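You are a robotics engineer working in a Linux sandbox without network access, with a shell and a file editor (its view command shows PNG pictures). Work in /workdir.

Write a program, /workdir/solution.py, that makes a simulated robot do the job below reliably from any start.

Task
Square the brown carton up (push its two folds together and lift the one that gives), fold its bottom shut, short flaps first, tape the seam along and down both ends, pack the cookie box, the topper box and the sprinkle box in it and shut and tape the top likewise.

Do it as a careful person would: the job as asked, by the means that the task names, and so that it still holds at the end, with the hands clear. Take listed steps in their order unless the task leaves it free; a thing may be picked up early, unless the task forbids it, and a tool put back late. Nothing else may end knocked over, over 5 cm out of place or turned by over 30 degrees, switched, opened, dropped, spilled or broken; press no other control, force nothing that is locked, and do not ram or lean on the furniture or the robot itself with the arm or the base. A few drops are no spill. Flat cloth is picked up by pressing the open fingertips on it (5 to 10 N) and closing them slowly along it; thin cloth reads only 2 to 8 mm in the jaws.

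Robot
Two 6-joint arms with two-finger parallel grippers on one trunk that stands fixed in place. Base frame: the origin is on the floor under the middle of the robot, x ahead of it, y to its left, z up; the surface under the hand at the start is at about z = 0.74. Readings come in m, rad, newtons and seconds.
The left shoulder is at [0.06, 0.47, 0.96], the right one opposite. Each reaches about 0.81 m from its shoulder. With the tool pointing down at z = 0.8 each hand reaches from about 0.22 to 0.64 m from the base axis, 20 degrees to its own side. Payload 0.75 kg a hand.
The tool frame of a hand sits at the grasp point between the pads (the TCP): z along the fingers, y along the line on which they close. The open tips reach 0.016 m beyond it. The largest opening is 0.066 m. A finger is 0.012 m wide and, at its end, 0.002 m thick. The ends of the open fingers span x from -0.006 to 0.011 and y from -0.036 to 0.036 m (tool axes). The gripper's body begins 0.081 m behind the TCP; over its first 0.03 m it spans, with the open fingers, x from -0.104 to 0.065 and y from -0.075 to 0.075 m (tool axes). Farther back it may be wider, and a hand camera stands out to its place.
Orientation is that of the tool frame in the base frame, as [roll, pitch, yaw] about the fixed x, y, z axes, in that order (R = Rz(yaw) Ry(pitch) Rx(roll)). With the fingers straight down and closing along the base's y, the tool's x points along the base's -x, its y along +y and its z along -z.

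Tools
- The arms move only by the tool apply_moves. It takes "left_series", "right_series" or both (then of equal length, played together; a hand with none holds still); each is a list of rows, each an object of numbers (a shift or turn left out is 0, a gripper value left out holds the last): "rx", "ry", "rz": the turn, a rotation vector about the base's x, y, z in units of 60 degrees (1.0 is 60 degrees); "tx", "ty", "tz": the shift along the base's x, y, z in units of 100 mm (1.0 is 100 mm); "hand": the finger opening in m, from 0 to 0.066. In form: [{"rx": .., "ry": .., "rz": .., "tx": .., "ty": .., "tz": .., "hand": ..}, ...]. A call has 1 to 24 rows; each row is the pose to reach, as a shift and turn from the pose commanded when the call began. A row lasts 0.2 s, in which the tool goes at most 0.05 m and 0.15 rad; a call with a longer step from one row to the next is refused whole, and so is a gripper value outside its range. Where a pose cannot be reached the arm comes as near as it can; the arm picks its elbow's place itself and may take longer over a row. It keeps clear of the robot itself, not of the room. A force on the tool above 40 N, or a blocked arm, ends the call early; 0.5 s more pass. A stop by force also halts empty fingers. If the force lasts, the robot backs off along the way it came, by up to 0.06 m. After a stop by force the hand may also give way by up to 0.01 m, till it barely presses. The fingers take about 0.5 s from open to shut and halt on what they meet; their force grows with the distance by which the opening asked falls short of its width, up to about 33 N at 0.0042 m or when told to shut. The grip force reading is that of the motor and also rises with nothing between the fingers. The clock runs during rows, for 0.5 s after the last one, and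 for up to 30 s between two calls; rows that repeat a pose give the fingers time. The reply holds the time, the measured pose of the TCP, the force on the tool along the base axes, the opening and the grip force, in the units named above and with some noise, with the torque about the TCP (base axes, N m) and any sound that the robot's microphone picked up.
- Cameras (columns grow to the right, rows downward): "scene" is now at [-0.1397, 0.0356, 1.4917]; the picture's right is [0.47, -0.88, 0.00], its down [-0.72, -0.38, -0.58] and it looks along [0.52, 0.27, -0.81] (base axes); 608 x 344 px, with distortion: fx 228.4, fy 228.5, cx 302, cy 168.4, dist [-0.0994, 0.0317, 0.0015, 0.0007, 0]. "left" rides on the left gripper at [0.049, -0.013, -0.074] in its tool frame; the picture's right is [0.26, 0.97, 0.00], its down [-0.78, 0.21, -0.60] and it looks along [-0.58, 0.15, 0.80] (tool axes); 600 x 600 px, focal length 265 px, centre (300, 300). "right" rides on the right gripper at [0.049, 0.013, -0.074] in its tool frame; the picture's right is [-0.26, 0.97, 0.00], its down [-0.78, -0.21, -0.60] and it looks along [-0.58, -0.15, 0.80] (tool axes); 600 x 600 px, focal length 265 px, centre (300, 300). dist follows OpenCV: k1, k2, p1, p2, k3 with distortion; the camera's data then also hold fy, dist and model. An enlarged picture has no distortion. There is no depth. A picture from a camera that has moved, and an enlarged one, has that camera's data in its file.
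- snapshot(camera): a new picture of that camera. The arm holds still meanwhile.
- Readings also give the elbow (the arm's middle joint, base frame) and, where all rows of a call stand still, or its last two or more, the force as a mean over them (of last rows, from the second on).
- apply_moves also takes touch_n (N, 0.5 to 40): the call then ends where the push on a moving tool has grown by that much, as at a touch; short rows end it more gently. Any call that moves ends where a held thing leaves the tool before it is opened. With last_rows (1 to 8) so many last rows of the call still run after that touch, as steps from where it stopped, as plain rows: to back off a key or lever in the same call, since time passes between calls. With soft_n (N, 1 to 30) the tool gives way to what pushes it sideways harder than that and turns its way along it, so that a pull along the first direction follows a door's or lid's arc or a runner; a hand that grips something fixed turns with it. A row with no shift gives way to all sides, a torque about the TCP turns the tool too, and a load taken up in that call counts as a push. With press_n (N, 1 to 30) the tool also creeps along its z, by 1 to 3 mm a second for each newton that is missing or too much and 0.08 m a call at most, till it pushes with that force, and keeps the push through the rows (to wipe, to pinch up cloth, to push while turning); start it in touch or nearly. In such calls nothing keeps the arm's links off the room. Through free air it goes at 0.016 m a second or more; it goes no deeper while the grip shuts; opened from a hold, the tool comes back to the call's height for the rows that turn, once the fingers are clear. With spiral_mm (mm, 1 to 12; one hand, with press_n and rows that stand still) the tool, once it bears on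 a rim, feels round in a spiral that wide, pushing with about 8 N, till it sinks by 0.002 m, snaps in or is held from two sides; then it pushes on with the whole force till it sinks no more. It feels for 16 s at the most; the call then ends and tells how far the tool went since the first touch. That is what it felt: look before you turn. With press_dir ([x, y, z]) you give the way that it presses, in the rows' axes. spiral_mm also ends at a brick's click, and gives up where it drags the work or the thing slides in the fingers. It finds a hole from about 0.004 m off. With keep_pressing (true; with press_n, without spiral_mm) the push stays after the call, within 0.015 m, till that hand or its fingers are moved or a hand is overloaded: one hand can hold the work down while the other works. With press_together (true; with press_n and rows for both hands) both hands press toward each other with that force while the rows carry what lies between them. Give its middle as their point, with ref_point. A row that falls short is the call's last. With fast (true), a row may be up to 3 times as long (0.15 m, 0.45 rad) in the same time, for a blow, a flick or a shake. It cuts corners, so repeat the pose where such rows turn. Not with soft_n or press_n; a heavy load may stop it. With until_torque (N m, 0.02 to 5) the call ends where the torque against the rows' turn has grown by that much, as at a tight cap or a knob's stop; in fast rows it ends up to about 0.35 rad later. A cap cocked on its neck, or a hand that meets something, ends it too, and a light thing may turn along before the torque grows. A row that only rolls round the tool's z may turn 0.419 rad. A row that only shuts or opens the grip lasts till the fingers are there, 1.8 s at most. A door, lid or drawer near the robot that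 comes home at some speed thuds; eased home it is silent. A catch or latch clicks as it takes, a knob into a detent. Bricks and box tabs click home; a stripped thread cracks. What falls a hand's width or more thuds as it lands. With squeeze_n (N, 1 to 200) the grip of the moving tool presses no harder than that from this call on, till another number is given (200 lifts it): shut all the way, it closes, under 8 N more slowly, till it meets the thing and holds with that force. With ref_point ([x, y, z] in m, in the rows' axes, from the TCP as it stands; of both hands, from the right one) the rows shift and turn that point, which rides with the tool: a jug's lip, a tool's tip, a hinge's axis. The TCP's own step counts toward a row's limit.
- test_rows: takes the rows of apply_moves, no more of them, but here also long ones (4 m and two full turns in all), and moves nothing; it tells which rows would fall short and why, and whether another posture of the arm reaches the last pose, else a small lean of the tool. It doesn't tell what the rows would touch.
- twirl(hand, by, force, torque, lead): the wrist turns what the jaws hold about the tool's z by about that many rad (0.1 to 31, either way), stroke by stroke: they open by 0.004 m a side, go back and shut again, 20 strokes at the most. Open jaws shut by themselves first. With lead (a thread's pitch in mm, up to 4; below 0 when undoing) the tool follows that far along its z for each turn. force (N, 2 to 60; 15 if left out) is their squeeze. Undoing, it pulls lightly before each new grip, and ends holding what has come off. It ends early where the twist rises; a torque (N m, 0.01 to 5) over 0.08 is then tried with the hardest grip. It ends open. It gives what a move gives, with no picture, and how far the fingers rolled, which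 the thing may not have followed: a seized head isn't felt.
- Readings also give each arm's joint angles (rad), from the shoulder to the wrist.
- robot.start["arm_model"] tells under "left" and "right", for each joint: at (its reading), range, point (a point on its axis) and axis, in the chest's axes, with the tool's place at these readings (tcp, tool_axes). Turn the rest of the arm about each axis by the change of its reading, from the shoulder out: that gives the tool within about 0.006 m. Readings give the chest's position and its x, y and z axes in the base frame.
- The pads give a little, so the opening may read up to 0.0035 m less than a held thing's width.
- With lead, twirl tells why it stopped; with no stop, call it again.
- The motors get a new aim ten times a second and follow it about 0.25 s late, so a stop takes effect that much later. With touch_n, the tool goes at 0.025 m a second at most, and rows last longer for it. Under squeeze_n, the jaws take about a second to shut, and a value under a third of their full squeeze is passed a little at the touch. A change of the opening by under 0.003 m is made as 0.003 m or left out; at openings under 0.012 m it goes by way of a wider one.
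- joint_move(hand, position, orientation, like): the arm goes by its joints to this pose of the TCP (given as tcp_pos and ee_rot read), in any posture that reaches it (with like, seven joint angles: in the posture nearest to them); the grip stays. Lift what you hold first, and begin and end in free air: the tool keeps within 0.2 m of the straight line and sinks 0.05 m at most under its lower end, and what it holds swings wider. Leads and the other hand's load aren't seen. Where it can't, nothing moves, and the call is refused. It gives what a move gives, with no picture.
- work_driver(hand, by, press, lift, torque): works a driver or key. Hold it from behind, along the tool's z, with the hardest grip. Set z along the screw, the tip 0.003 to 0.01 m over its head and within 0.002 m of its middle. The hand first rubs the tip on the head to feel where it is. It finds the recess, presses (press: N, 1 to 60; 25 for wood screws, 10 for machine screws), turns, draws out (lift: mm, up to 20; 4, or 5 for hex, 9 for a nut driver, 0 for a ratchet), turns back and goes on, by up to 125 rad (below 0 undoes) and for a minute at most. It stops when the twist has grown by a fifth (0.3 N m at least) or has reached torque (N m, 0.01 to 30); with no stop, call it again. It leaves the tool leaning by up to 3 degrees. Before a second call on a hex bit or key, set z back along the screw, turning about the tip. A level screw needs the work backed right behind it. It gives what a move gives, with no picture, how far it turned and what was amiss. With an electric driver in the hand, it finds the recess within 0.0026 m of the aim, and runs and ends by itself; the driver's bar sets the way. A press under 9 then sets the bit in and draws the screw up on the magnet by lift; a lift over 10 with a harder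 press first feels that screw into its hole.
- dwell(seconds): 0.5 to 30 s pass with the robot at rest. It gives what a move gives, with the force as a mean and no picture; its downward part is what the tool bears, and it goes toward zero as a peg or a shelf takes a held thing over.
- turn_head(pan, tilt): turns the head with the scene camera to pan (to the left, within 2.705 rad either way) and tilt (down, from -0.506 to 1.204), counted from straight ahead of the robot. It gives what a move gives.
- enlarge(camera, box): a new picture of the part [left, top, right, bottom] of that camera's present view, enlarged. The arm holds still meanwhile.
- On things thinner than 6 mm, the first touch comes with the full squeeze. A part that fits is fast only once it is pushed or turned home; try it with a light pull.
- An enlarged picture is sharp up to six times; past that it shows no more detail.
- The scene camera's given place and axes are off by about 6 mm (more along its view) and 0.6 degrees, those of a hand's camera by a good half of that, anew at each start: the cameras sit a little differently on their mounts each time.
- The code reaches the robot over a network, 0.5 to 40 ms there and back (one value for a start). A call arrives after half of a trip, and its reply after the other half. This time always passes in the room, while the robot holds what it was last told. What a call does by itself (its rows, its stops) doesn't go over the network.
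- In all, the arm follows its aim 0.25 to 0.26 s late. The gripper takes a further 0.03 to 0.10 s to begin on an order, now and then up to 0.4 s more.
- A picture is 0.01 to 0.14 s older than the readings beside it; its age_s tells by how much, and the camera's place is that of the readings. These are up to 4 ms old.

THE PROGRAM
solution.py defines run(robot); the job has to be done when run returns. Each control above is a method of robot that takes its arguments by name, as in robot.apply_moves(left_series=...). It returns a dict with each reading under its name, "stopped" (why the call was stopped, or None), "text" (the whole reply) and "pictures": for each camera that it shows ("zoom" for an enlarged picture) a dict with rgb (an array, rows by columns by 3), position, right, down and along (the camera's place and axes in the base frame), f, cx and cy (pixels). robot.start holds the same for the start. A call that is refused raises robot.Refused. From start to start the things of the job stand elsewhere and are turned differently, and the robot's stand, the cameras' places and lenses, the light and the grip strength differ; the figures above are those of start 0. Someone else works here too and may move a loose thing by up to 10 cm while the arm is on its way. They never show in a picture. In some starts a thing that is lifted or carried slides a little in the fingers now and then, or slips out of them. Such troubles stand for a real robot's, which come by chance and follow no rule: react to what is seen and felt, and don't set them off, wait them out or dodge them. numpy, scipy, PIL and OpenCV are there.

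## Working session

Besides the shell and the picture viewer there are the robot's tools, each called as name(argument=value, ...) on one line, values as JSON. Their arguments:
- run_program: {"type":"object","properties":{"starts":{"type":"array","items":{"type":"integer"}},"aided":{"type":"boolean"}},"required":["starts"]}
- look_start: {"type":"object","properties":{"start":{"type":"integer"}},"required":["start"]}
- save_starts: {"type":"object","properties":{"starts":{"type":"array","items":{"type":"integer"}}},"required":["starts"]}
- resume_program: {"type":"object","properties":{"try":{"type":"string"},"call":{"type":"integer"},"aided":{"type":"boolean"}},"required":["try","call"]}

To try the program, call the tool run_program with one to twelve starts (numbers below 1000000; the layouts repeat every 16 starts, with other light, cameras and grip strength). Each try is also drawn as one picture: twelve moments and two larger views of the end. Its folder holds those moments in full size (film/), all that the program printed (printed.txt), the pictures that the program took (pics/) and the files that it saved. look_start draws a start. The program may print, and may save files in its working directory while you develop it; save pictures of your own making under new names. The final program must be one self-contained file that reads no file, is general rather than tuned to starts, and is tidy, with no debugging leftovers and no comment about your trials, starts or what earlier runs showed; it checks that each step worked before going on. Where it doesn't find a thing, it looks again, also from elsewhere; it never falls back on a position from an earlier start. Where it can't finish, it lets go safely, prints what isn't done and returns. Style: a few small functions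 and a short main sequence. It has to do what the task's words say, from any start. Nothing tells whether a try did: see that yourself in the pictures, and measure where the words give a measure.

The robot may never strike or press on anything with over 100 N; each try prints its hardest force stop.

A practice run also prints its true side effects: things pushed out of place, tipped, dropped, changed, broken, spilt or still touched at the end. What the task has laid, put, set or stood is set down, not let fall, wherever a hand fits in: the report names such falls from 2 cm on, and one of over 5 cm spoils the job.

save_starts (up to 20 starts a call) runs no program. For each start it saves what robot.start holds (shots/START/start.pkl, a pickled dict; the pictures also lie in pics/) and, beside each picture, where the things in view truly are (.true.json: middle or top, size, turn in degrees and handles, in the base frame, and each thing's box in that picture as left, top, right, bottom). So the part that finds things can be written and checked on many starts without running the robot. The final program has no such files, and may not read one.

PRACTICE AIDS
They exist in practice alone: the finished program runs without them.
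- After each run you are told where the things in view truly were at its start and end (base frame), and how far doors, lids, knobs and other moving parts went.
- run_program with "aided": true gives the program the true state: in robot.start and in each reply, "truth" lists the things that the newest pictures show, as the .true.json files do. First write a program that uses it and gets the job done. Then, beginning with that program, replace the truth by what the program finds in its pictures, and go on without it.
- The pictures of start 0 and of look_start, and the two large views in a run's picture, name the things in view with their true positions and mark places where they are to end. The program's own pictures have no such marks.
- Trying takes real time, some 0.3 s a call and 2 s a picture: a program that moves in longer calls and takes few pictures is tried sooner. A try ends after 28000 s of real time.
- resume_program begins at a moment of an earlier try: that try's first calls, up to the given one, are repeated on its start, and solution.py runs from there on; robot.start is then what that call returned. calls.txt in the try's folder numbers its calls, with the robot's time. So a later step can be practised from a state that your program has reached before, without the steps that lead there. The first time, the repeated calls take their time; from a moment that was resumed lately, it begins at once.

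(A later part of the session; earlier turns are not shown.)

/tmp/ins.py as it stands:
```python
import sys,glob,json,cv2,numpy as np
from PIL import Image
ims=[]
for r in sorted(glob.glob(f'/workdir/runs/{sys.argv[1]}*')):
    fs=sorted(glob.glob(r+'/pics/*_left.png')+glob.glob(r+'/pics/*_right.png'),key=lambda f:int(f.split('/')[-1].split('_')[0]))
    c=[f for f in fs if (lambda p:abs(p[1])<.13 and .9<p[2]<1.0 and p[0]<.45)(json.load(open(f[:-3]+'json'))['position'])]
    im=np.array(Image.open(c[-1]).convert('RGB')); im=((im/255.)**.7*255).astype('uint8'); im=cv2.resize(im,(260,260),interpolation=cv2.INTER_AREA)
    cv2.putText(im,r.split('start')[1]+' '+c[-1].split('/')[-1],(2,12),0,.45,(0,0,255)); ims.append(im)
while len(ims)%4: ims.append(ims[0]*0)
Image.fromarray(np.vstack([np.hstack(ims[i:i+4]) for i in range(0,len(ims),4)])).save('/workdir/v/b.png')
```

run_program(starts=[4012,4013,4014,4015,51230,61877,70339,88412,123457,234569,345682,456795], aided=false)

```text
start 4012: the program ran to its end; ended at 824 s after 473 calls; force stops 0; side effects: none; picture: runs/082_start4012/film.png
truly, at the start (base frame, m): cookie box middle [0.378, 0.411, 0.759], turned -59.0 degrees; brown carton inside top [0.441, 0.164, 0.818], turned -118.0 degrees; topper box middle [0.621, 0.363, 0.757], turned -39.0 degrees; sprinkle box middle [0.548, -0.12, 0.758], turned 45.0 degrees; brown carton back wall middle [0.409, 0.012, 0.751], turned to 178.0 degrees (shut 90.0, open 0.0); brown carton back bottom flap middle [0.333, 0.052, 0.751], turned to 0.0 degrees (shut 90.0, open 0.0); brown carton back top flap middle [0.486, -0.028, 0.751], turned to 0.0 degrees (shut 90.0, open 0.0); brown carton front bottom flap middle [0.402, 0.184, 0.742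], turned to 0.0 degrees (shut 90.0, open 0.0); brown carton left bottom flap middle [0.422, 0.214, 0.748], turned to 0.0 degrees (shut 90.0, open 0.0); brown carton left wall middle [0.495, 0.176, 0.748], turned to 2.0 degrees (shut 90.0, open 0.0); brown carton front top flap middle [0.555, 0.105, 0.742], turned to 0.0 degrees (shut 90.0, open 0.0); brown carton left top flap middle [0.568, 0.138, 0.748], turned to 0.0 degrees (shut 90.0, open 0.0); red tape gun middle [0.438, -0.314, 0.769], turned 18.0 degrees
truly, at the end (base frame, m): brown carton middle [0.456, -0.114, 0.79], turned 131.0 degrees; cookie box middle [0.486, -0.024, 0.766], turned -140.0 degrees; topper box middle [0.535, -0.078, 0.763], turned -140.0 degrees; small dropper bottle middle [0.358, -0.529, 0.773], turned -115.0 degrees; red tape gun middle [0.441, -0.325, 0.769], turned 15.0 degrees; small dropper bottle middle [0.398, -0.571, 0.773], turned -90.0 degrees; small dropper bottle middle [0.358, -0.613, 0.773], turned -65.0 degrees; small dropper bottle middle [0.398, -0.655, 0.773], turned -115.0 degrees; small dropper bottle middle [0.358, -0.697, 0.773], turned -90.0 degrees; colour holder middle [0.468, -0.655, 0.753], turned -90.0 degrees; brown carton front top flap middle [0.485, -0.089, 0.838], turned to 90.3 degrees (shut 90.0, open 0.0); small dropper bottle middle [0.398, -0.739, 0.773], turned -65.0 degrees; brown carton left top flap middle [0.564, -0.12, 0.834], turned to 90.3 degrees (shut 90.0, open 0.0)
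truly, parts that move: brown carton back wall turns from 90 (shut) to 0 (open) degrees: 178 at the start, 45 to 178 on the way, 89.1 at the end; brown carton back bottom flap turns from 90 (shut) to 0 (open) degrees: 0 at the start, -0.7 to 90.5 on the way, 90 at the end; brown carton back top flap turns from 90 (shut) to 0 (open) degrees: 0 at the start, -80.6 to 90.3 on the way, 90.1 at the end; brown carton front bottom flap turns from 90 (shut) to 0 (open) degrees: 0 at the start, -1.2 to 90.5 on the way, 90 at the end; brown carton left bottom flap turns from 90 (shut) to 0 (open) degrees: 0 at the start, -2.5 to 156 on the way, 89.7 at the end; brown carton left wall turns from 90 (shut) to 0 (open) degrees: 2 at the start, 2 to 135 on the way, 90.9 at the end; brown carton front top flap turns from 90 (shut) to 0 (open) degrees: 0 at the start, -91.6 to 90.3 on the way, 90.3 at the end; brown carton left top flap turns from 90 (shut) to 0 (open) degrees: 0 at the start, 0 to 150.4 on the way, 90.3 at the end
The carton is packed and taped.

start 4013: the program ran to its end; ended at 721 s after 377 calls; force stops 0; side effects: none; picture: runs/082_start4013/film.png
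truly, at the start (base frame, m): brown carton middle [0.324, 0.243, 0.742], turned -80.0 degrees; cookie box middle [0.449, 0.414, 0.759], turned 170.0 degrees; brown carton inside top [0.282, 0.236, 0.818], turned -80.0 degrees; topper box middle [0.596, 0.278, 0.757], turned 12.0 degrees; sprinkle box middle [0.572, -0.066, 0.758], turned -8.0 degrees; brown carton back bottom flap middle [0.265, 0.08, 0.751], turned to 0.0 degrees (shut 90.0, open 0.0); brown carton back wall middle [0.35, 0.096, 0.751], turned to 178.0 degrees (shut 90.0, open 0.0); brown carton back top flap middle [0.435, 0.111, 0.751], turned to 0.0 degrees (shut 90.0, open 0.0); brown carton front bottom flap middle [0.239, 0.228, 0.742], turned to 0.0 degrees (shut 90.0, open 0.0); brown carton left top flap middle [0.398, 0.292, 0.748], turned to 0.0 degrees (shut 90.0, open 0.0); brown carton left wall middle [0.317, 0.278, 0.748], turned to 2.0 degrees (shut 90.0, open 0.0); red tape gun middle [0.412, -0.208, 0.769], turned 0.0 degrees; brown carton left bottom flap middle [0.236, 0.263, 0.748], turned to 0.0 degrees (shut 90.0, open 0.0); brown carton front top flap middle [0.409, 0.259, 0.742], turned to 0.0 degrees (shut 90.0, open 0.0)
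truly, at the end (base frame, m): brown carton middle [0.45, -0.066, 0.79], turned 137.0 degrees; cookie box middle [0.468, 0.028, 0.766], turned 47.0 degrees; brown carton inside top [0.502, -0.009, 0.748], turned 137.0 degrees; topper box middle [0.526, -0.018, 0.763], turned -133.0 degrees; small dropper bottle middle [0.308, -0.429, 0.773], turned -115.0 degrees; small dropper bottle middle [0.348, -0.471, 0.773], turned -90.0 degrees; small dropper bottle middle [0.308, -0.513, 0.773], turned -65.0 degrees; small dropper bottle middle [0.348, -0.555, 0.773], turned -115.0 degrees; small dropper bottle middle [0.308, -0.597, 0.773], turned -90.0 degrees; colour holder middle [0.418, -0.555, 0.753], turned -90.0 degrees; red tape gun middle [0.416, -0.221, 0.769], turned -2.0 degrees; small dropper bottle middle [0.348, -0.639, 0.773], turned -65.0 degrees; small dropper bottle middle [0.308, -0.681, 0.773], turned -115.0 degrees; striped tea towel middle [0.607, -0.546, 0.767], its own corners [[0.62, -0.404, 0.766], [0.542, -0.546, 0.745], [0.688, -0.648, 0.747], [0.678, -0.562, 0.745]], 20% lying open; brown carton right wall middle [0.421, 0.065, 0.79], turned to 91.2 degrees (shut 90.0, open 0.0); towel tray middle [0.593, -0.555, 0.752], turned -90.0 degrees
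truly, parts that move: brown carton back bottom flap turns from 90 (shut) to 0 (open) degrees: 0 at the start, 0 to 90.5 on the way, 90 at the end; brown carton back wall turns from 90 (shut) to 0 (open) degrees: 178 at the start, 45 to 178 on the way, 88.8 at the end; brown carton back top flap turns from 90 (shut) to 0 (open) degrees: 0 at the start, -81.5 to 90.3 on the way, 90.3 at the end; brown carton front bottom flap turns from 90 (shut) to 0 (open) degrees: 0 at the start, -0.7 to 90.5 on the way, 90 at the end; brown carton left top flap turns from 90 (shut) to 0 (open) degrees: 0 at the start, 0 to 151.6 on the way, 91.2 at the end; brown carton left wall turns from 90 (shut) to 0 (open) degrees: 2 at the start, 2 to 135 on the way, 91.2 at the end; brown carton left bottom flap turns from 90 (shut) to 0 (open) degrees: 0 at the start, 0 to 155.6 on the way, 89.7 at the end; brown carton front top flap turns from 90 (shut) to 0 (open) degrees: 0 at the start, -92.3 to 90.5 on the way, 90.2 at the end
The carton is packed and taped.

start 4014: the program ran to its end; ended at 716 s after 380 calls; force stops 0; side effects: none; picture: runs/082_start4014/film.png
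truly, at the start (base frame, m): brown carton middle [0.388, 0.118, 0.742], turned -49.0 degrees; cookie box middle [0.324, 0.354, 0.759], turned 106.0 degrees; brown carton inside top [0.356, 0.091, 0.818], turned -49.0 degrees; topper box middle [0.671, 0.388, 0.757], turned -119.0 degrees; sprinkle box middle [0.681, -0.229, 0.758], turned 101.0 degrees; brown carton left top flap middle [0.427, 0.198, 0.748], turned to 0.0 degrees (shut 90.0, open 0.0); brown carton back bottom flap middle [0.42, -0.052, 0.751], turned to 0.0 degrees (shut 90.0, open 0.0); brown carton front bottom flap middle [0.322, 0.062, 0.742], turned to 0.0 degrees (shut 90.0, open 0.0); brown carton front top flap middle [0.453, 0.174, 0.742], turned to 0.0 degrees (shut 90.0, open 0.0); brown carton left bottom flap middle [0.302, 0.091, 0.748], turned to 0.0 degrees (shut 90.0, open 0.0); brown carton back wall middle [0.485, 0.005, 0.751], turned to 178.0 degrees (shut 90.0, open 0.0); brown carton left wall middle [0.365, 0.145, 0.748], turned to 2.0 degrees (shut 90.0, open 0.0); brown carton back top flap middle [0.551, 0.061, 0.751], turned to 0.0 degrees (shut 90.0, open 0.0); red tape gun middle [0.396, -0.309, 0.769], turned 25.0 degrees; carton leaflet middle [0.743, 0.068, 0.873], turned -86.0 degrees
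truly, at the end (base frame, m): brown carton middle [0.442, -0.104, 0.79], turned 134.0 degrees; cookie box middle [0.462, -0.015, 0.766], turned 43.0 degrees; topper box middle [0.51, -0.069, 0.763], turned 43.0 degrees; small dropper bottle middle [0.308, -0.529, 0.773], turned -115.0 degrees; red tape gun middle [0.406, -0.316, 0.769], turned 24.0 degrees; small dropper bottle middle [0.348, -0.571, 0.773], turned -90.0 degrees; small dropper bottle middle [0.308, -0.613, 0.773], turned -65.0 degrees; small dropper bottle middle [0.348, -0.655, 0.773], turned -115.0 degrees; small dropper bottle middle [0.308, -0.697, 0.773], turned -90.0 degrees; colour holder middle [0.418, -0.655, 0.753], turned -90.0 degrees; brown carton front top flap middle [0.469, -0.077, 0.838], turned to 90.2 degrees (shut 90.0, open 0.0); small dropper bottle middle [0.348, -0.739, 0.773], turned -65.0 degrees; brown carton left top flap middle [0.549, -0.104, 0.834], turned to 90.7 degrees (shut 90.0, open 0.0)
truly, parts that move: brown carton left top flap turns from 90 (shut) to 0 (open) degrees: 0 at the start, 0 to 150.7 on the way, 90.7 at the end; brown carton back bottom flap turns from 90 (shut) to 0 (open) degrees: 0 at the start, 0 to 90.6 on the way, 90 at the end; brown carton front bottom flap turns from 90 (shut) to 0 (open) degrees: 0 at the start, -1.4 to 90.5 on the way, 90 at the end; brown carton front top flap turns from 90 (shut) to 0 (open) degrees: 0 at the start, -91.6 to 90.3 on the way, 90.2 at the end; brown carton left bottom flap turns from 90 (shut) to 0 (open) degrees: 0 at the start, -1.9 to 155.2 on the way, 89.7 at the end; brown carton back wall turns from 90 (shut) to 0 (open) degrees: 178 at the start, 45 to 178 on the way, 89.6 at the end; brown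 carton left wall turns from 90 (shut) to 0 (open) degrees: 2 at the start, 2 to 135 on the way, 90.4 at the end; brown carton back top flap turns from 90 (shut) to 0 (open) degrees: 0 at the start, -81.4 to 90.3 on the way, 90.3 at the end
The carton is packed and taped.

start 4015: the program ran to its end; ended at 727 s after 395 calls; force stops 0; side effects: none; picture: runs/082_start4015/film.png
truly, at the start (base frame, m): brown carton middle [0.444, 0.106, 0.742], turned -83.0 degrees; cookie box middle [0.398, 0.349, 0.759], turned 34.0 degrees; brown carton inside top [0.402, 0.101, 0.818], turned -83.0 degrees; topper box middle [0.6, 0.415, 0.757], turned 54.0 degrees; sprinkle box middle [0.659, -0.224, 0.758], turned 99.0 degrees; brown carton back bottom flap middle [0.376, -0.053, 0.751], turned to 0.0 degrees (shut 90.0, open 0.0); brown carton front bottom flap middle [0.358, 0.095, 0.742], turned to 0.0 degrees (shut 90.0, open 0.0); brown carton left bottom flap middle [0.357, 0.131, 0.748], turned to 0.0 degrees (shut 90.0, open 0.0); brown carton back wall middle [0.462, -0.043, 0.751], turned to 178.0 degrees (shut 90.0, open 0.0); brown carton left wall middle [0.439, 0.141, 0.748], turned to 2.0 degrees (shut 90.0, open 0.0); brown carton back top flap middle [0.548, -0.032, 0.751], turned to 0.0 degrees (shut 90.0, open 0.0); brown carton front top flap middle [0.529, 0.117, 0.742], turned to 0.0 degrees (shut 90.0, open 0.0); brown carton left top flap middle [0.521, 0.151, 0.748], turned to 0.0 degrees (shut 90.0, open 0.0); red tape gun middle [0.451, -0.331, 0.769], turned 11.0 degrees
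truly, at the end (base frame, m): brown carton middle [0.45, -0.106, 0.79], turned 131.0 degrees; cookie box middle [0.476, -0.013, 0.766], turned -139.0 degrees; topper box middle [0.522, -0.068, 0.763], turned -140.0 degrees; small dropper bottle middle [0.358, -0.529, 0.773], turned -115.0 degrees; small dropper bottle middle [0.398, -0.571, 0.773], turned -90.0 degrees; red tape gun middle [0.461, -0.332, 0.769], turned 9.0 degrees; small dropper bottle middle [0.358, -0.613, 0.773], turned -65.0 degrees; small dropper bottle middle [0.398, -0.655, 0.773], turned -115.0 degrees; small dropper bottle middle [0.358, -0.697, 0.773], turned -90.0 degrees; colour holder middle [0.468, -0.655, 0.753], turned -90.0 degrees; brown carton front top flap middle [0.479, -0.081, 0.838], turned to 90.2 degrees (shut 90.0, open 0.0); small dropper bottle middle [0.398, -0.739, 0.773], turned -65.0 degrees; brown carton left top flap middle [0.557, -0.111, 0.834], turned to 90.6 degrees (shut 90.0, open 0.0)
truly, parts that move: brown carton back bottom flap turns from 90 (shut) to 0 (open) degrees: 0 at the start, 0 to 90.5 on the way, 90 at the end; brown carton front bottom flap turns from 90 (shut) to 0 (open) degrees: 0 at the start, -0.4 to 90.5 on the way, 90 at the end; brown carton left bottom flap turns from 90 (shut) to 0 (open) degrees: 0 at the start, -1.7 to 155.6 on the way, 89.7 at the end; brown carton back wall turns from 90 (shut) to 0 (open) degrees: 178 at the start, 45 to 178 on the way, 89.4 at the end; brown carton left wall turns from 90 (shut) to 0 (open) degrees: 2 at the start, 2 to 135 on the way, 90.6 at the end; brown carton back top flap turns from 90 (shut) to 0 (open) degrees: 0 at the start, -81.7 to 90.3 on the way, 90.3 at the end; brown carton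 front top flap turns from 90 (shut) to 0 (open) degrees: 0 at the start, -92.3 to 90.4 on the way, 90.2 at the end; brown carton left top flap turns from 90 (shut) to 0 (open) degrees: 0 at the start, 0 to 150.6 on the way, 90.6 at the end
Trouble: the topper box is not between the fingers
The carton is packed and taped.

start 51230: the program ran to its end; ended at 723 s after 389 calls; force stops 0; side effects: none; picture: runs/082_start51230/film.png
truly, at the start (base frame, m): brown carton middle [0.387, 0.118, 0.742], turned -49.0 degrees; cookie box middle [0.323, 0.354, 0.759], turned 106.0 degrees; brown carton inside top [0.356, 0.091, 0.818], turned -49.0 degrees; topper box middle [0.671, 0.388, 0.757], turned -119.0 degrees; sprinkle box middle [0.682, -0.229, 0.758], turned 101.0 degrees; brown carton front bottom flap middle [0.322, 0.062, 0.742], turned to 0.0 degrees (shut 90.0, open 0.0); brown carton back bottom flap middle [0.42, -0.052, 0.751], turned to 0.0 degrees (shut 90.0, open 0.0); brown carton left bottom flap middle [0.302, 0.091, 0.748], turned to 0.0 degrees (shut 90.0, open 0.0); brown carton back wall middle [0.485, 0.005, 0.751], turned to 178.0 degrees (shut 90.0, open 0.0); brown carton left wall middle [0.365, 0.145, 0.748], turned to 2.0 degrees (shut 90.0, open 0.0); brown carton left top flap middle [0.427, 0.199, 0.748], turned to 0.0 degrees (shut 90.0, open 0.0); red tape gun middle [0.397, -0.309, 0.769], turned 25.0 degrees; brown carton front top flap middle [0.453, 0.175, 0.742], turned to 0.0 degrees (shut 90.0, open 0.0); brown carton back top flap middle [0.551, 0.061, 0.751], turned to 0.0 degrees (shut 90.0, open 0.0)
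truly, at the end (base frame, m): brown carton middle [0.43, -0.102, 0.79], turned 133.0 degrees; cookie box middle [0.456, -0.011, 0.766], turned 43.0 degrees; topper box middle [0.505, -0.065, 0.763], turned 43.0 degrees; sprinkle box middle [0.455, -0.023, 0.803], turned 44.0 degrees; small dropper bottle middle [0.308, -0.529, 0.773], turned -115.0 degrees; red tape gun middle [0.401, -0.317, 0.769], turned 22.0 degrees; small dropper bottle middle [0.348, -0.571, 0.773], turned -90.0 degrees; small dropper bottle middle [0.308, -0.613, 0.773], turned -65.0 degrees; small dropper bottle middle [0.348, -0.655, 0.773], turned -115.0 degrees; small dropper bottle middle [0.308, -0.697, 0.773], turned -90.0 degrees; colour holder middle [0.418, -0.655, 0.753], turned -90.0 degrees; brown carton front top flap middle [0.458, -0.076, 0.838], turned to 90.2 degrees (shut 90.0, open 0.0); small dropper bottle middle [0.348, -0.739, 0.773], turned -65.0 degrees; brown carton left top flap middle [0.537, -0.103, 0.834], turned to 90.8 degrees (shut 90.0, open 0.0)
truly, parts that move: brown carton front bottom flap turns from 90 (shut) to 0 (open) degrees: 0 at the start, -1.3 to 90.4 on the way, 90 at the end; brown carton back bottom flap turns from 90 (shut) to 0 (open) degrees: 0 at the start, 0 to 90.6 on the way, 90 at the end; brown carton left bottom flap turns from 90 (shut) to 0 (open) degrees: 0 at the start, -1.6 to 154.9 on the way, 89.7 at the end; brown carton back wall turns from 90 (shut) to 0 (open) degrees: 178 at the start, 45 to 178 on the way, 89.4 at the end; brown carton left wall turns from 90 (shut) to 0 (open) degrees: 2 at the start, 2 to 135 on the way, 90.6 at the end; brown carton left top flap turns from 90 (shut) to 0 (open) degrees: 0 at the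 start, 0 to 151 on the way, 90.8 at the end; brown carton front top flap turns from 90 (shut) to 0 (open) degrees: 0 at the start, -91.8 to 90.4 on the way, 90.2 at the end; brown carton back top flap turns from 90 (shut) to 0 (open) degrees: 0 at the start, -81.4 to 90.3 on the way, 90.3 at the end
The carton is packed and taped.

start 61877: the program ran to its end; ended at 662 s after 376 calls; force stops 0; side effects: none; picture: runs/082_start61877/film.png
truly, at the start (base frame, m): brown carton middle [0.426, 0.137, 0.742], turned -83.0 degrees; cookie box middle [0.296, 0.398, 0.759], turned -134.0 degrees; brown carton inside top [0.384, 0.132, 0.818], turned -83.0 degrees; topper box middle [0.541, 0.361, 0.757], turned -118.0 degrees; sprinkle box middle [0.625, -0.099, 0.758], turned 102.0 degrees; brown carton back bottom flap middle [0.359, -0.022, 0.751], turned to 0.0 degrees (shut 90.0, open 0.0); brown carton back wall middle [0.444, -0.012, 0.751], turned to 178.0 degrees (shut 90.0, open 0.0); brown carton front bottom flap middle [0.34, 0.126, 0.742], turned to 0.0 degrees (shut 90.0, open 0.0); brown carton left bottom flap middle [0.34, 0.162, 0.748], turned to 0.0 degrees (shut 90.0, open 0.0); brown carton back top flap middle [0.53, -0.001, 0.751], turned to 0.0 degrees (shut 90.0, open 0.0); brown carton left wall middle [0.422, 0.172, 0.748], turned to 2.0 degrees (shut 90.0, open 0.0); brown carton left top flap middle [0.504, 0.182, 0.748], turned to 0.0 degrees (shut 90.0, open 0.0); brown carton front top flap middle [0.512, 0.147, 0.742], turned to 0.0 degrees (shut 90.0, open 0.0); red tape gun middle [0.463, -0.319, 0.769], turned 2.0 degrees
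truly, at the end (base frame, m): brown carton middle [0.445, -0.098, 0.79], turned 133.0 degrees; cookie box middle [0.461, -0.008, 0.766], turned 44.0 degrees; topper box middle [0.512, -0.058, 0.762], turned 43.0 degrees; small dropper bottle middle [0.308, -0.529, 0.773], turned -115.0 degrees; small dropper bottle middle [0.348, -0.571, 0.773], turned -90.0 degrees; small dropper bottle middle [0.308, -0.613, 0.773], turned -65.0 degrees; red tape gun middle [0.461, -0.327, 0.769], turned 2.0 degrees; small dropper bottle middle [0.348, -0.655, 0.773], turned -115.0 degrees; small dropper bottle middle [0.308, -0.697, 0.773], turned -90.0 degrees; colour holder middle [0.418, -0.655, 0.753], turned -90.0 degrees; brown carton front top flap middle [0.473, -0.072, 0.838], turned to 90.2 degrees (shut 90.0, open 0.0); small dropper bottle middle [0.348, -0.739, 0.773], turned -65.0 degrees
truly, parts that move: brown carton back bottom flap turns from 90 (shut) to 0 (open) degrees: 0 at the start, 0 to 90.4 on the way, 90 at the end; brown carton back wall turns from 90 (shut) to 0 (open) degrees: 178 at the start, 45 to 178 on the way, 90.2 at the end; brown carton front bottom flap turns from 90 (shut) to 0 (open) degrees: 0 at the start, -1.8 to 90.6 on the way, 90 at the end; brown carton left bottom flap turns from 90 (shut) to 0 (open) degrees: 0 at the start, -1.6 to 155.1 on the way, 89.7 at the end; brown carton back top flap turns from 90 (shut) to 0 (open) degrees: 0 at the start, -80.6 to 90.3 on the way, 90.3 at the end; brown carton left wall turns from 90 (shut) to 0 (open) degrees: 2 at the start, 2 to 135 on the way, 89.8 at the end; brown carton left top flap turns from 90 (shut) to 0 (open) degrees: 0 at the start, 0 to 151.7 on the way, 91.2 at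 the end; brown carton front top flap turns from 90 (shut) to 0 (open) degrees: 0 at the start, -92.2 to 90.3 on the way, 90.2 at the end
The carton is packed and taped.

start 70339: the program ran to its end; ended at 825 s after 446 calls; force stops 1, the hardest at 40 N; side effects: none; picture: runs/082_start70339/film.png
truly, at the start (base frame, m): brown carton middle [0.387, 0.044, 0.742], turned -95.0 degrees; cookie box middle [0.31, 0.327, 0.759], turned -99.0 degrees; brown carton inside top [0.345, 0.048, 0.818], turned -95.0 degrees; topper box middle [0.507, 0.229, 0.757], turned 64.0 degrees; sprinkle box middle [0.57, -0.108, 0.758], turned 128.0 degrees; brown carton back wall middle [0.374, -0.105, 0.751], turned to 178.0 degrees (shut 90.0, open 0.0); brown carton back bottom flap middle [0.288, -0.098, 0.751], turned to 0.0 degrees (shut 90.0, open 0.0); brown carton back top flap middle [0.46, -0.113, 0.751], turned to 0.0 degrees (shut 90.0, open 0.0); brown carton left bottom flap middle [0.308, 0.086, 0.748], turned to 0.0 degrees (shut 90.0, open 0.0); brown carton left wall middle [0.39, 0.079, 0.748], turned to 2.0 degrees (shut 90.0, open 0.0); brown carton front bottom flap middle [0.301, 0.052, 0.742], turned to 0.0 degrees (shut 90.0, open 0.0); brown carton left top flap middle [0.473, 0.072, 0.748], turned to 0.0 degrees (shut 90.0, open 0.0); brown carton front top flap middle [0.473, 0.036, 0.742], turned to 0.0 degrees (shut 90.0, open 0.0); red tape gun middle [0.42, -0.284, 0.769], turned -1.0 degrees; carton leaflet middle [0.74, 0.124, 0.873], turned -91.0 degrees
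truly, at the end (base frame, m): brown carton middle [0.452, -0.106, 0.79], turned 130.0 degrees; cookie box middle [0.479, -0.016, 0.766], turned -141.0 degrees; topper box middle [0.522, -0.07, 0.762], turned -141.0 degrees; small dropper bottle middle [0.308, -0.529, 0.773], turned -115.0 degrees; small dropper bottle middle [0.348, -0.571, 0.773], turned -90.0 degrees; red tape gun middle [0.423, -0.293, 0.769], turned -2.0 degrees; small dropper bottle middle [0.308, -0.613, 0.773], turned -65.0 degrees; small dropper bottle middle [0.348, -0.655, 0.773], turned -115.0 degrees; small dropper bottle middle [0.308, -0.697, 0.773], turned -90.0 degrees; colour holder middle [0.418, -0.655, 0.753], turned -90.0 degrees; brown carton front top flap middle [0.481, -0.082, 0.838], turned to 90.1 degrees (shut 90.0, open 0.0); small dropper bottle middle [0.348, -0.739, 0.773], turned -65.0 degrees; brown carton left top flap middle [0.56, -0.114, 0.834], turned to 90.6 degrees (shut 90.0, open 0.0)
truly, parts that move: brown carton back wall turns from 90 (shut) to 0 (open) degrees: 178 at the start, 45 to 178 on the way, 88.6 at the end; brown carton back bottom flap turns from 90 (shut) to 0 (open) degrees: 0 at the start, 0 to 90.5 on the way, 90 at the end; brown carton back top flap turns from 90 (shut) to 0 (open) degrees: 0 at the start, -81.7 to 90.3 on the way, 90.3 at the end; brown carton left bottom flap turns from 90 (shut) to 0 (open) degrees: 0 at the start, -1.6 to 154.8 on the way, 89.7 at the end; brown carton left wall turns from 90 (shut) to 0 (open) degrees: 2 at the start, 2 to 135 on the way, 91.4 at the end; brown carton front bottom flap turns from 90 (shut) to 0 (open) degrees: 0 at the start, -0.3 to 90.4 on the way, 90 at the end; brown carton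 left top flap turns from 90 (shut) to 0 (open) degrees: 0 at the start, 0 to 150.6 on the way, 90.6 at the end; brown carton front top flap turns from 90 (shut) to 0 (open) degrees: 0 at the start, -97.8 to 90.6 on the way, 90.1 at the end
Trouble: stopped in row 3 (right hand): the force on the tool passed its limit at 40 N (the readings are from after the stop); the commanded pose is now the measured one
The carton is packed and taped.

start 88412: the program ran to its end; ended at 669 s after 376 calls; force stops 0; side effects: none; picture: runs/082_start88412/film.png
truly, at the start (base frame, m): cookie box middle [0.378, 0.411, 0.759], turned -59.0 degrees; brown carton inside top [0.441, 0.164, 0.818], turned -118.0 degrees; topper box middle [0.621, 0.362, 0.757], turned -39.0 degrees; sprinkle box middle [0.548, -0.12, 0.758], turned 45.0 degrees; brown carton back wall middle [0.409, 0.011, 0.751], turned to 178.0 degrees (shut 90.0, open 0.0); brown carton back bottom flap middle [0.333, 0.051, 0.751], turned to 0.0 degrees (shut 90.0, open 0.0); brown carton back top flap middle [0.486, -0.028, 0.751], turned to 0.0 degrees (shut 90.0, open 0.0); brown carton left bottom flap middle [0.422, 0.214, 0.748], turned to 0.0 degrees (shut 90.0, open 0.0); brown carton front bottom flap middle [0.402, 0.184, 0.742], turned to 0.0 degrees (shut 90.0, open 0.0); brown carton left wall middle [0.495, 0.175, 0.748], turned to 2.0 degrees (shut 90.0, open 0.0); brown carton front top flap middle [0.555, 0.104, 0.742], turned to 0.0 degrees (shut 90.0, open 0.0); brown carton left top flap middle [0.568, 0.137, 0.748], turned to 0.0 degrees (shut 90.0, open 0.0); red tape gun middle [0.438, -0.314, 0.769], turned 18.0 degrees
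truly, at the end (base frame, m): brown carton middle [0.442, -0.107, 0.79], turned 131.0 degrees; cookie box middle [0.473, -0.017, 0.766], turned -139.0 degrees; topper box middle [0.525, -0.07, 0.763], turned -141.0 degrees; small dropper bottle middle [0.358, -0.529, 0.773], turned -115.0 degrees; red tape gun middle [0.443, -0.323, 0.769], turned 17.0 degrees; small dropper bottle middle [0.398, -0.571, 0.773], turned -90.0 degrees; small dropper bottle middle [0.358, -0.613, 0.773], turned -65.0 degrees; small dropper bottle middle [0.398, -0.655, 0.773], turned -115.0 degrees; small dropper bottle middle [0.358, -0.697, 0.773], turned -90.0 degrees; colour holder middle [0.468, -0.655, 0.753], turned -90.0 degrees; brown carton front top flap middle [0.471, -0.082, 0.838], turned to 90.2 degrees (shut 90.0, open 0.0); brown carton left top flap middle [0.551, -0.114, 0.834], turned to 90.1 degrees (shut 90.0, open 0.0); small dropper bottle middle [0.398, -0.739, 0.773], turned -65.0 degrees
truly, parts that move: brown carton back wall turns from 90 (shut) to 0 (open) degrees: 178 at the start, 45 to 178 on the way, 88.5 at the end; brown carton back bottom flap turns from 90 (shut) to 0 (open) degrees: 0 at the start, 0 to 90.5 on the way, 90 at the end; brown carton back top flap turns from 90 (shut) to 0 (open) degrees: 0 at the start, -80.8 to 90.3 on the way, 90.3 at the end; brown carton left bottom flap turns from 90 (shut) to 0 (open) degrees: 0 at the start, -0.7 to 155.6 on the way, 89.7 at the end; brown carton front bottom flap turns from 90 (shut) to 0 (open) degrees: 0 at the start, -0.9 to 90.5 on the way, 90 at the end; brown carton left wall turns from 90 (shut) to 0 (open) degrees: 2 at the start, 2 to 135 on the way, 91.5 at the end; brown carton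 front top flap turns from 90 (shut) to 0 (open) degrees: 0 at the start, -92.3 to 90.3 on the way, 90.2 at the end; brown carton left top flap turns from 90 (shut) to 0 (open) degrees: 0 at the start, 0 to 149.8 on the way, 90.1 at the end
The carton is packed and taped.

start 123457: the program ran to its end; ended at 688 s after 368 calls; force stops 0; side effects: none; picture: runs/082_start123457/film.png
truly, at the start (base frame, m): cookie box middle [0.343, 0.423, 0.759], turned 58.0 degrees; brown carton inside top [0.374, 0.234, 0.818], turned -117.0 degrees; topper box middle [0.607, 0.373, 0.757], turned -74.0 degrees; sprinkle box middle [0.494, -0.097, 0.758], turned 51.0 degrees; brown carton back wall middle [0.343, 0.082, 0.751], turned to 178.0 degrees (shut 90.0, open 0.0); brown carton back bottom flap middle [0.266, 0.121, 0.751], turned to 0.0 degrees (shut 90.0, open 0.0); brown carton back top flap middle [0.42, 0.042, 0.751], turned to 0.0 degrees (shut 90.0, open 0.0); brown carton left bottom flap middle [0.354, 0.284, 0.748], turned to 0.0 degrees (shut 90.0, open 0.0); brown carton front bottom flap middle [0.334, 0.254, 0.742], turned to 0.0 degrees (shut 90.0, open 0.0); brown carton left wall middle [0.427, 0.246, 0.748], turned to 2.0 degrees (shut 90.0, open 0.0); brown carton front top flap middle [0.488, 0.176, 0.742], turned to 0.0 degrees (shut 90.0, open 0.0); brown carton left top flap middle [0.5, 0.209, 0.748], turned to 0.0 degrees (shut 90.0, open 0.0); red tape gun middle [0.466, -0.264, 0.769], turned 9.0 degrees
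truly, at the end (base frame, m): brown carton middle [0.454, -0.098, 0.79], turned 134.0 degrees; cookie box middle [0.481, -0.005, 0.766], turned -138.0 degrees; topper box middle [0.526, -0.057, 0.763], turned -137.0 degrees; small dropper bottle middle [0.308, -0.479, 0.773], turned -115.0 degrees; small dropper bottle middle [0.348, -0.521, 0.773], turned -90.0 degrees; small dropper bottle middle [0.308, -0.563, 0.773], turned -65.0 degrees; small dropper bottle middle [0.348, -0.605, 0.773], turned -115.0 degrees; red tape gun middle [0.465, -0.277, 0.769], turned 8.0 degrees; small dropper bottle middle [0.308, -0.647, 0.773], turned -90.0 degrees; colour holder middle [0.418, -0.605, 0.753], turned -90.0 degrees; small dropper bottle middle [0.348, -0.689, 0.773], turned -65.0 degrees; small dropper bottle middle [0.308, -0.731, 0.773], turned -115.0 degrees; brown carton front top flap middle [0.481, -0.071, 0.838], turned to 90.2 degrees (shut 90.0, open 0.0); brown carton left top flap middle [0.561, -0.097, 0.833], turned to 91.4 degrees (shut 90.0, open 0.0)
truly, parts that move: brown carton back wall turns from 90 (shut) to 0 (open) degrees: 178 at the start, 45 to 178 on the way, 89.5 at the end; brown carton back bottom flap turns from 90 (shut) to 0 (open) degrees: 0 at the start, 0 to 90.5 on the way, 90 at the end; brown carton back top flap turns from 90 (shut) to 0 (open) degrees: 0 at the start, -81 to 90.3 on the way, 90.3 at the end; brown carton left bottom flap turns from 90 (shut) to 0 (open) degrees: 0 at the start, -2.6 to 154.9 on the way, 89.7 at the end; brown carton front bottom flap turns from 90 (shut) to 0 (open) degrees: 0 at the start, -0.7 to 90.6 on the way, 90 at the end; brown carton left wall turns from 90 (shut) to 0 (open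) degrees: 2 at the start, 2 to 135 on the way, 90.5 at the end; brown carton front top flap turns from 90 (shut) to 0 (open) degrees: 0 at the start, -92.5 to 90.4 on the way, 90.2 at the end; brown carton left top flap turns from 90 (shut) to 0 (open) degrees: 0 at the start, 0 to 151.9 on the way, 91.4 at the end
The carton is packed and taped.

start 234569: the program ran to its end; ended at 689 s after 397 calls; force stops 0; side effects: none; picture: runs/082_start234569/film.png
truly, at the start (base frame, m): brown carton middle [0.403, 0.156, 0.742], turned -79.0 degrees; cookie box middle [0.357, 0.359, 0.759], turned -105.0 degrees; brown carton inside top [0.362, 0.148, 0.818], turned -79.0 degrees; topper box middle [0.617, 0.263, 0.757], turned 78.0 degrees; sprinkle box middle [0.537, -0.159, 0.758], turned 6.0 degrees; brown carton back bottom flap middle [0.347, -0.008, 0.751], turned to 0.0 degrees (shut 90.0, open 0.0); brown carton left bottom flap middle [0.316, 0.174, 0.748], turned to 0.0 degrees (shut 90.0, open 0.0); brown carton left wall middle [0.397, 0.19, 0.748], turned to 2.0 degrees (shut 90.0, open 0.0); brown carton back wall middle [0.432, 0.009, 0.751], turned to 178.0 degrees (shut 90.0, open 0.0); brown carton front bottom flap middle [0.319, 0.139, 0.742], turned to 0.0 degrees (shut 90.0, open 0.0); brown carton left top flap middle [0.478, 0.206, 0.748], turned to 0.0 degrees (shut 90.0, open 0.0); brown carton back top flap middle [0.517, 0.025, 0.751], turned to 0.0 degrees (shut 90.0, open 0.0); brown carton front top flap middle [0.488, 0.172, 0.742], turned to 0.0 degrees (shut 90.0, open 0.0); red tape gun middle [0.456, -0.324, 0.769], turned 4.0 degrees
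truly, at the end (base frame, m): brown carton middle [0.453, -0.091, 0.79], turned 134.0 degrees; cookie box middle [0.478, 0.005, 0.766], turned 44.0 degrees; topper box middle [0.525, -0.046, 0.762], turned 43.0 degrees; small dropper bottle middle [0.358, -0.529, 0.773], turned -115.0 degrees; red tape gun middle [0.458, -0.335, 0.769], turned 3.0 degrees; small dropper bottle middle [0.398, -0.571, 0.773], turned -90.0 degrees; small dropper bottle middle [0.358, -0.613, 0.773], turned -65.0 degrees; small dropper bottle middle [0.398, -0.655, 0.773], turned -115.0 degrees; small dropper bottle middle [0.358, -0.697, 0.773], turned -90.0 degrees; colour holder middle [0.468, -0.655, 0.753], turned -90.0 degrees; brown carton front top flap middle [0.481, -0.065, 0.838], turned to 89.7 degrees (shut 90.0, open 0.0); small dropper bottle middle [0.398, -0.739, 0.773], turned -65.0 degrees; brown carton left top flap middle [0.561, -0.091, 0.833], turned to 91.3 degrees (shut 90.0, open 0.0)
truly, parts that move: brown carton back bottom flap turns from 90 (shut) to 0 (open) degrees: 0 at the start, 0 to 90.6 on the way, 90 at the end; brown carton left bottom flap turns from 90 (shut) to 0 (open) degrees: 0 at the start, -2.2 to 155.3 on the way, 89.7 at the end; brown carton left wall turns from 90 (shut) to 0 (open) degrees: 2 at the start, 2 to 135 on the way, 90.4 at the end; brown carton back wall turns from 90 (shut) to 0 (open) degrees: 178 at the start, 45 to 178 on the way, 89.6 at the end; brown carton front bottom flap turns from 90 (shut) to 0 (open) degrees: 0 at the start, -1.4 to 90.5 on the way, 90 at the end; brown carton left top flap turns from 90 (shut) to 0 (open) degrees: 0 at the start, 0 to 151.9 on the way, 91.3 at the end; brown carton back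 top flap turns from 90 (shut) to 0 (open) degrees: 0 at the start, -80.6 to 90.3 on the way, 90.1 at the end; brown carton front top flap turns from 90 (shut) to 0 (open) degrees: 0 at the start, -93.1 to 90.3 on the way, 89.7 at the end
Trouble: stopped in row 5 (right hand): the held thing left the tool; the commanded pose is now the measured one
The carton is packed and taped.

start 345682: the program ran to its end; ended at 793 s after 421 calls; force stops 0; side effects: none; picture: runs/082_start345682/film.png
truly, at the start (base frame, m): brown carton middle [0.452, 0.147, 0.742], turned -96.0 degrees; cookie box middle [0.42, 0.376, 0.759], turned -104.0 degrees; brown carton inside top [0.41, 0.152, 0.818], turned -96.0 degrees; topper box middle [0.707, 0.406, 0.757], turned 92.0 degrees; sprinkle box middle [0.695, -0.282, 0.758], turned 101.0 degrees; brown carton back bottom flap middle [0.35, 0.008, 0.751], turned to 0.0 degrees (shut 90.0, open 0.0); brown carton back wall middle [0.436, -0.002, 0.751], turned to 178.0 degrees (shut 90.0, open 0.0); brown carton back top flap middle [0.521, -0.011, 0.751], turned to 0.0 degrees (shut 90.0, open 0.0); brown carton left bottom flap middle [0.374, 0.191, 0.748], turned to 0.0 degrees (shut 90.0, open 0.0); brown carton front bottom flap middle [0.366, 0.157, 0.742], turned to 0.0 degrees (shut 90.0, open 0.0); brown carton left wall middle [0.456, 0.182, 0.748], turned to 2.0 degrees (shut 90.0, open 0.0); brown carton left top flap middle [0.538, 0.173, 0.748], turned to 0.0 degrees (shut 90.0, open 0.0); red tape gun middle [0.448, -0.284, 0.769], turned 10.0 degrees; brown carton front top flap middle [0.538, 0.138, 0.742], turned to 0.0 degrees (shut 90.0, open 0.0)
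truly, at the end (base frame, m): brown carton middle [0.454, -0.107, 0.79], turned 131.0 degrees; cookie box middle [0.481, -0.015, 0.766], turned -140.0 degrees; topper box middle [0.528, -0.066, 0.762], turned 39.0 degrees; sprinkle box middle [0.481, -0.031, 0.803], turned 40.0 degrees; small dropper bottle middle [0.358, -0.529, 0.773], turned -115.0 degrees; small dropper bottle middle [0.398, -0.571, 0.773], turned -90.0 degrees; red tape gun middle [0.453, -0.298, 0.769], turned 8.0 degrees; small dropper bottle middle [0.358, -0.613, 0.773], turned -65.0 degrees; small dropper bottle middle [0.398, -0.655, 0.773], turned -115.0 degrees; small dropper bottle middle [0.358, -0.697, 0.773], turned -90.0 degrees; colour holder middle [0.468, -0.655, 0.753], turned -90.0 degrees; brown carton front top flap middle [0.482, -0.082, 0.838], turned to 90.3 degrees (shut 90.0, open 0.0); brown carton left top flap middle [0.562, -0.113, 0.834], turned to 90.4 degrees (shut 90.0, open 0.0); small dropper bottle middle [0.398, -0.739, 0.773], turned -65.0 degrees
truly, parts that move: brown carton back bottom flap turns from 90 (shut) to 0 (open) degrees: 0 at the start, 0 to 90.5 on the way, 90 at the end; brown carton back wall turns from 90 (shut) to 0 (open) degrees: 178 at the start, 45 to 178 on the way, 88.9 at the end; brown carton back top flap turns from 90 (shut) to 0 (open) degrees: 0 at the start, -81.4 to 90.3 on the way, 90.3 at the end; brown carton left bottom flap turns from 90 (shut) to 0 (open) degrees: 0 at the start, -1.9 to 155.1 on the way, 89.7 at the end; brown carton front bottom flap turns from 90 (shut) to 0 (open) degrees: 0 at the start, -0.9 to 90.5 on the way, 90 at the end; brown carton left wall turns from 90 (shut) to 0 (open) degrees: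 2 at the start, 2 to 135 on the way, 91.1 at the end; brown carton left top flap turns from 90 (shut) to 0 (open) degrees: 0 at the start, 0 to 150.4 on the way, 90.4 at the end; brown carton front top flap turns from 90 (shut) to 0 (open) degrees: 0 at the start, -91.5 to 90.3 on the way, 90.3 at the end
The carton is packed and taped.

start 456795: the program ran to its end; ended at 661 s after 368 calls; force stops 0; side effects: none; picture: runs/082_start456795/film.png
truly, at the start (base frame, m): brown carton middle [0.423, 0.14, 0.742], turned -90.0 degrees; cookie box middle [0.619, 0.215, 0.759], turned -132.0 degrees; brown carton inside top [0.381, 0.14, 0.818], turned -90.0 degrees; topper box middle [0.625, 0.426, 0.757], turned 88.0 degrees; sprinkle box middle [0.505, -0.179, 0.758], turned 169.0 degrees; brown carton back bottom flap middle [0.337, -0.01, 0.751], turned to 0.0 degrees (shut 90.0, open 0.0); brown carton left bottom flap middle [0.341, 0.175, 0.748], turned to 0.0 degrees (shut 90.0, open 0.0); brown carton left wall middle [0.423, 0.175, 0.748], turned to 2.0 degrees (shut 90.0, open 0.0); brown carton back wall middle [0.423, -0.01, 0.751], turned to 178.0 degrees (shut 90.0, open 0.0); brown carton front bottom flap middle [0.337, 0.14, 0.742], turned to 0.0 degrees (shut 90.0, open 0.0); brown carton left top flap middle [0.505, 0.175, 0.748], turned to 0.0 degrees (shut 90.0, open 0.0); brown carton back top flap middle [0.509, -0.01, 0.751], turned to 0.0 degrees (shut 90.0, open 0.0); brown carton front top flap middle [0.509, 0.14, 0.742], turned to 0.0 degrees (shut 90.0, open 0.0); red tape gun middle [0.452, -0.321, 0.769], turned 10.0 degrees
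truly, at the end (base frame, m): brown carton middle [0.458, -0.103, 0.79], turned 133.0 degrees; cookie box middle [0.48, -0.012, 0.766], turned 43.0 degrees; topper box middle [0.529, -0.063, 0.763], turned 41.0 degrees; small dropper bottle middle [0.358, -0.529, 0.773], turned -115.0 degrees; small dropper bottle middle [0.398, -0.571, 0.773], turned -90.0 degrees; red tape gun middle [0.474, -0.314, 0.769], turned 10.0 degrees; small dropper bottle middle [0.358, -0.613, 0.773], turned -65.0 degrees; small dropper bottle middle [0.398, -0.655, 0.773], turned -115.0 degrees; small dropper bottle middle [0.358, -0.697, 0.773], turned -90.0 degrees; colour holder middle [0.468, -0.655, 0.753], turned -90.0 degrees; brown carton front top flap middle [0.486, -0.077, 0.838], turned to 90.2 degrees (shut 90.0, open 0.0); small dropper bottle middle [0.398, -0.739, 0.773], turned -65.0 degrees; brown carton left top flap middle [0.565, -0.105, 0.834], turned to 90.9 degrees (shut 90.0, open 0.0)
truly, parts that move: brown carton back bottom flap turns from 90 (shut) to 0 (open) degrees: 0 at the start, 0 to 90.5 on the way, 90 at the end; brown carton left bottom flap turns from 90 (shut) to 0 (open) degrees: 0 at the start, -1.5 to 155.5 on the way, 89.7 at the end; brown carton left wall turns from 90 (shut) to 0 (open) degrees: 2 at the start, 2 to 135 on the way, 90.7 at the end; brown carton back wall turns from 90 (shut) to 0 (open) degrees: 178 at the start, 45 to 178 on the way, 89.3 at the end; brown carton front bottom flap turns from 90 (shut) to 0 (open) degrees: 0 at the start, -0.6 to 90.5 on the way, 90 at the end; brown carton left top flap turns from 90 (shut) to 0 (open) degrees: 0 at the start, 0 to 151.2 on the way, 90.9 at the end; brown carton back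 top flap turns from 90 (shut) to 0 (open) degrees: 0 at the start, -79.9 to 90.3 on the way, 90.3 at the end; brown carton front top flap turns from 90 (shut) to 0 (open) degrees: 0 at the start, -94.3 to 90.4 on the way, 90.2 at the end
The carton is packed and taped.
```

```bash
cd /workdir; python dev/fin.py 082; python /tmp/ins.py 082; grep -n -i "stop\|left the" runs/082_start70339/calls.txt runs/082_start234569/calls.txt | cut -c1-300; sed -n 1,3p runs/082_start70339/calls.txt | cut -c1-300
```

```text
1 1.3 s turn_head
2 1.3 s snapshot
3 3.7 s apply_moves
```

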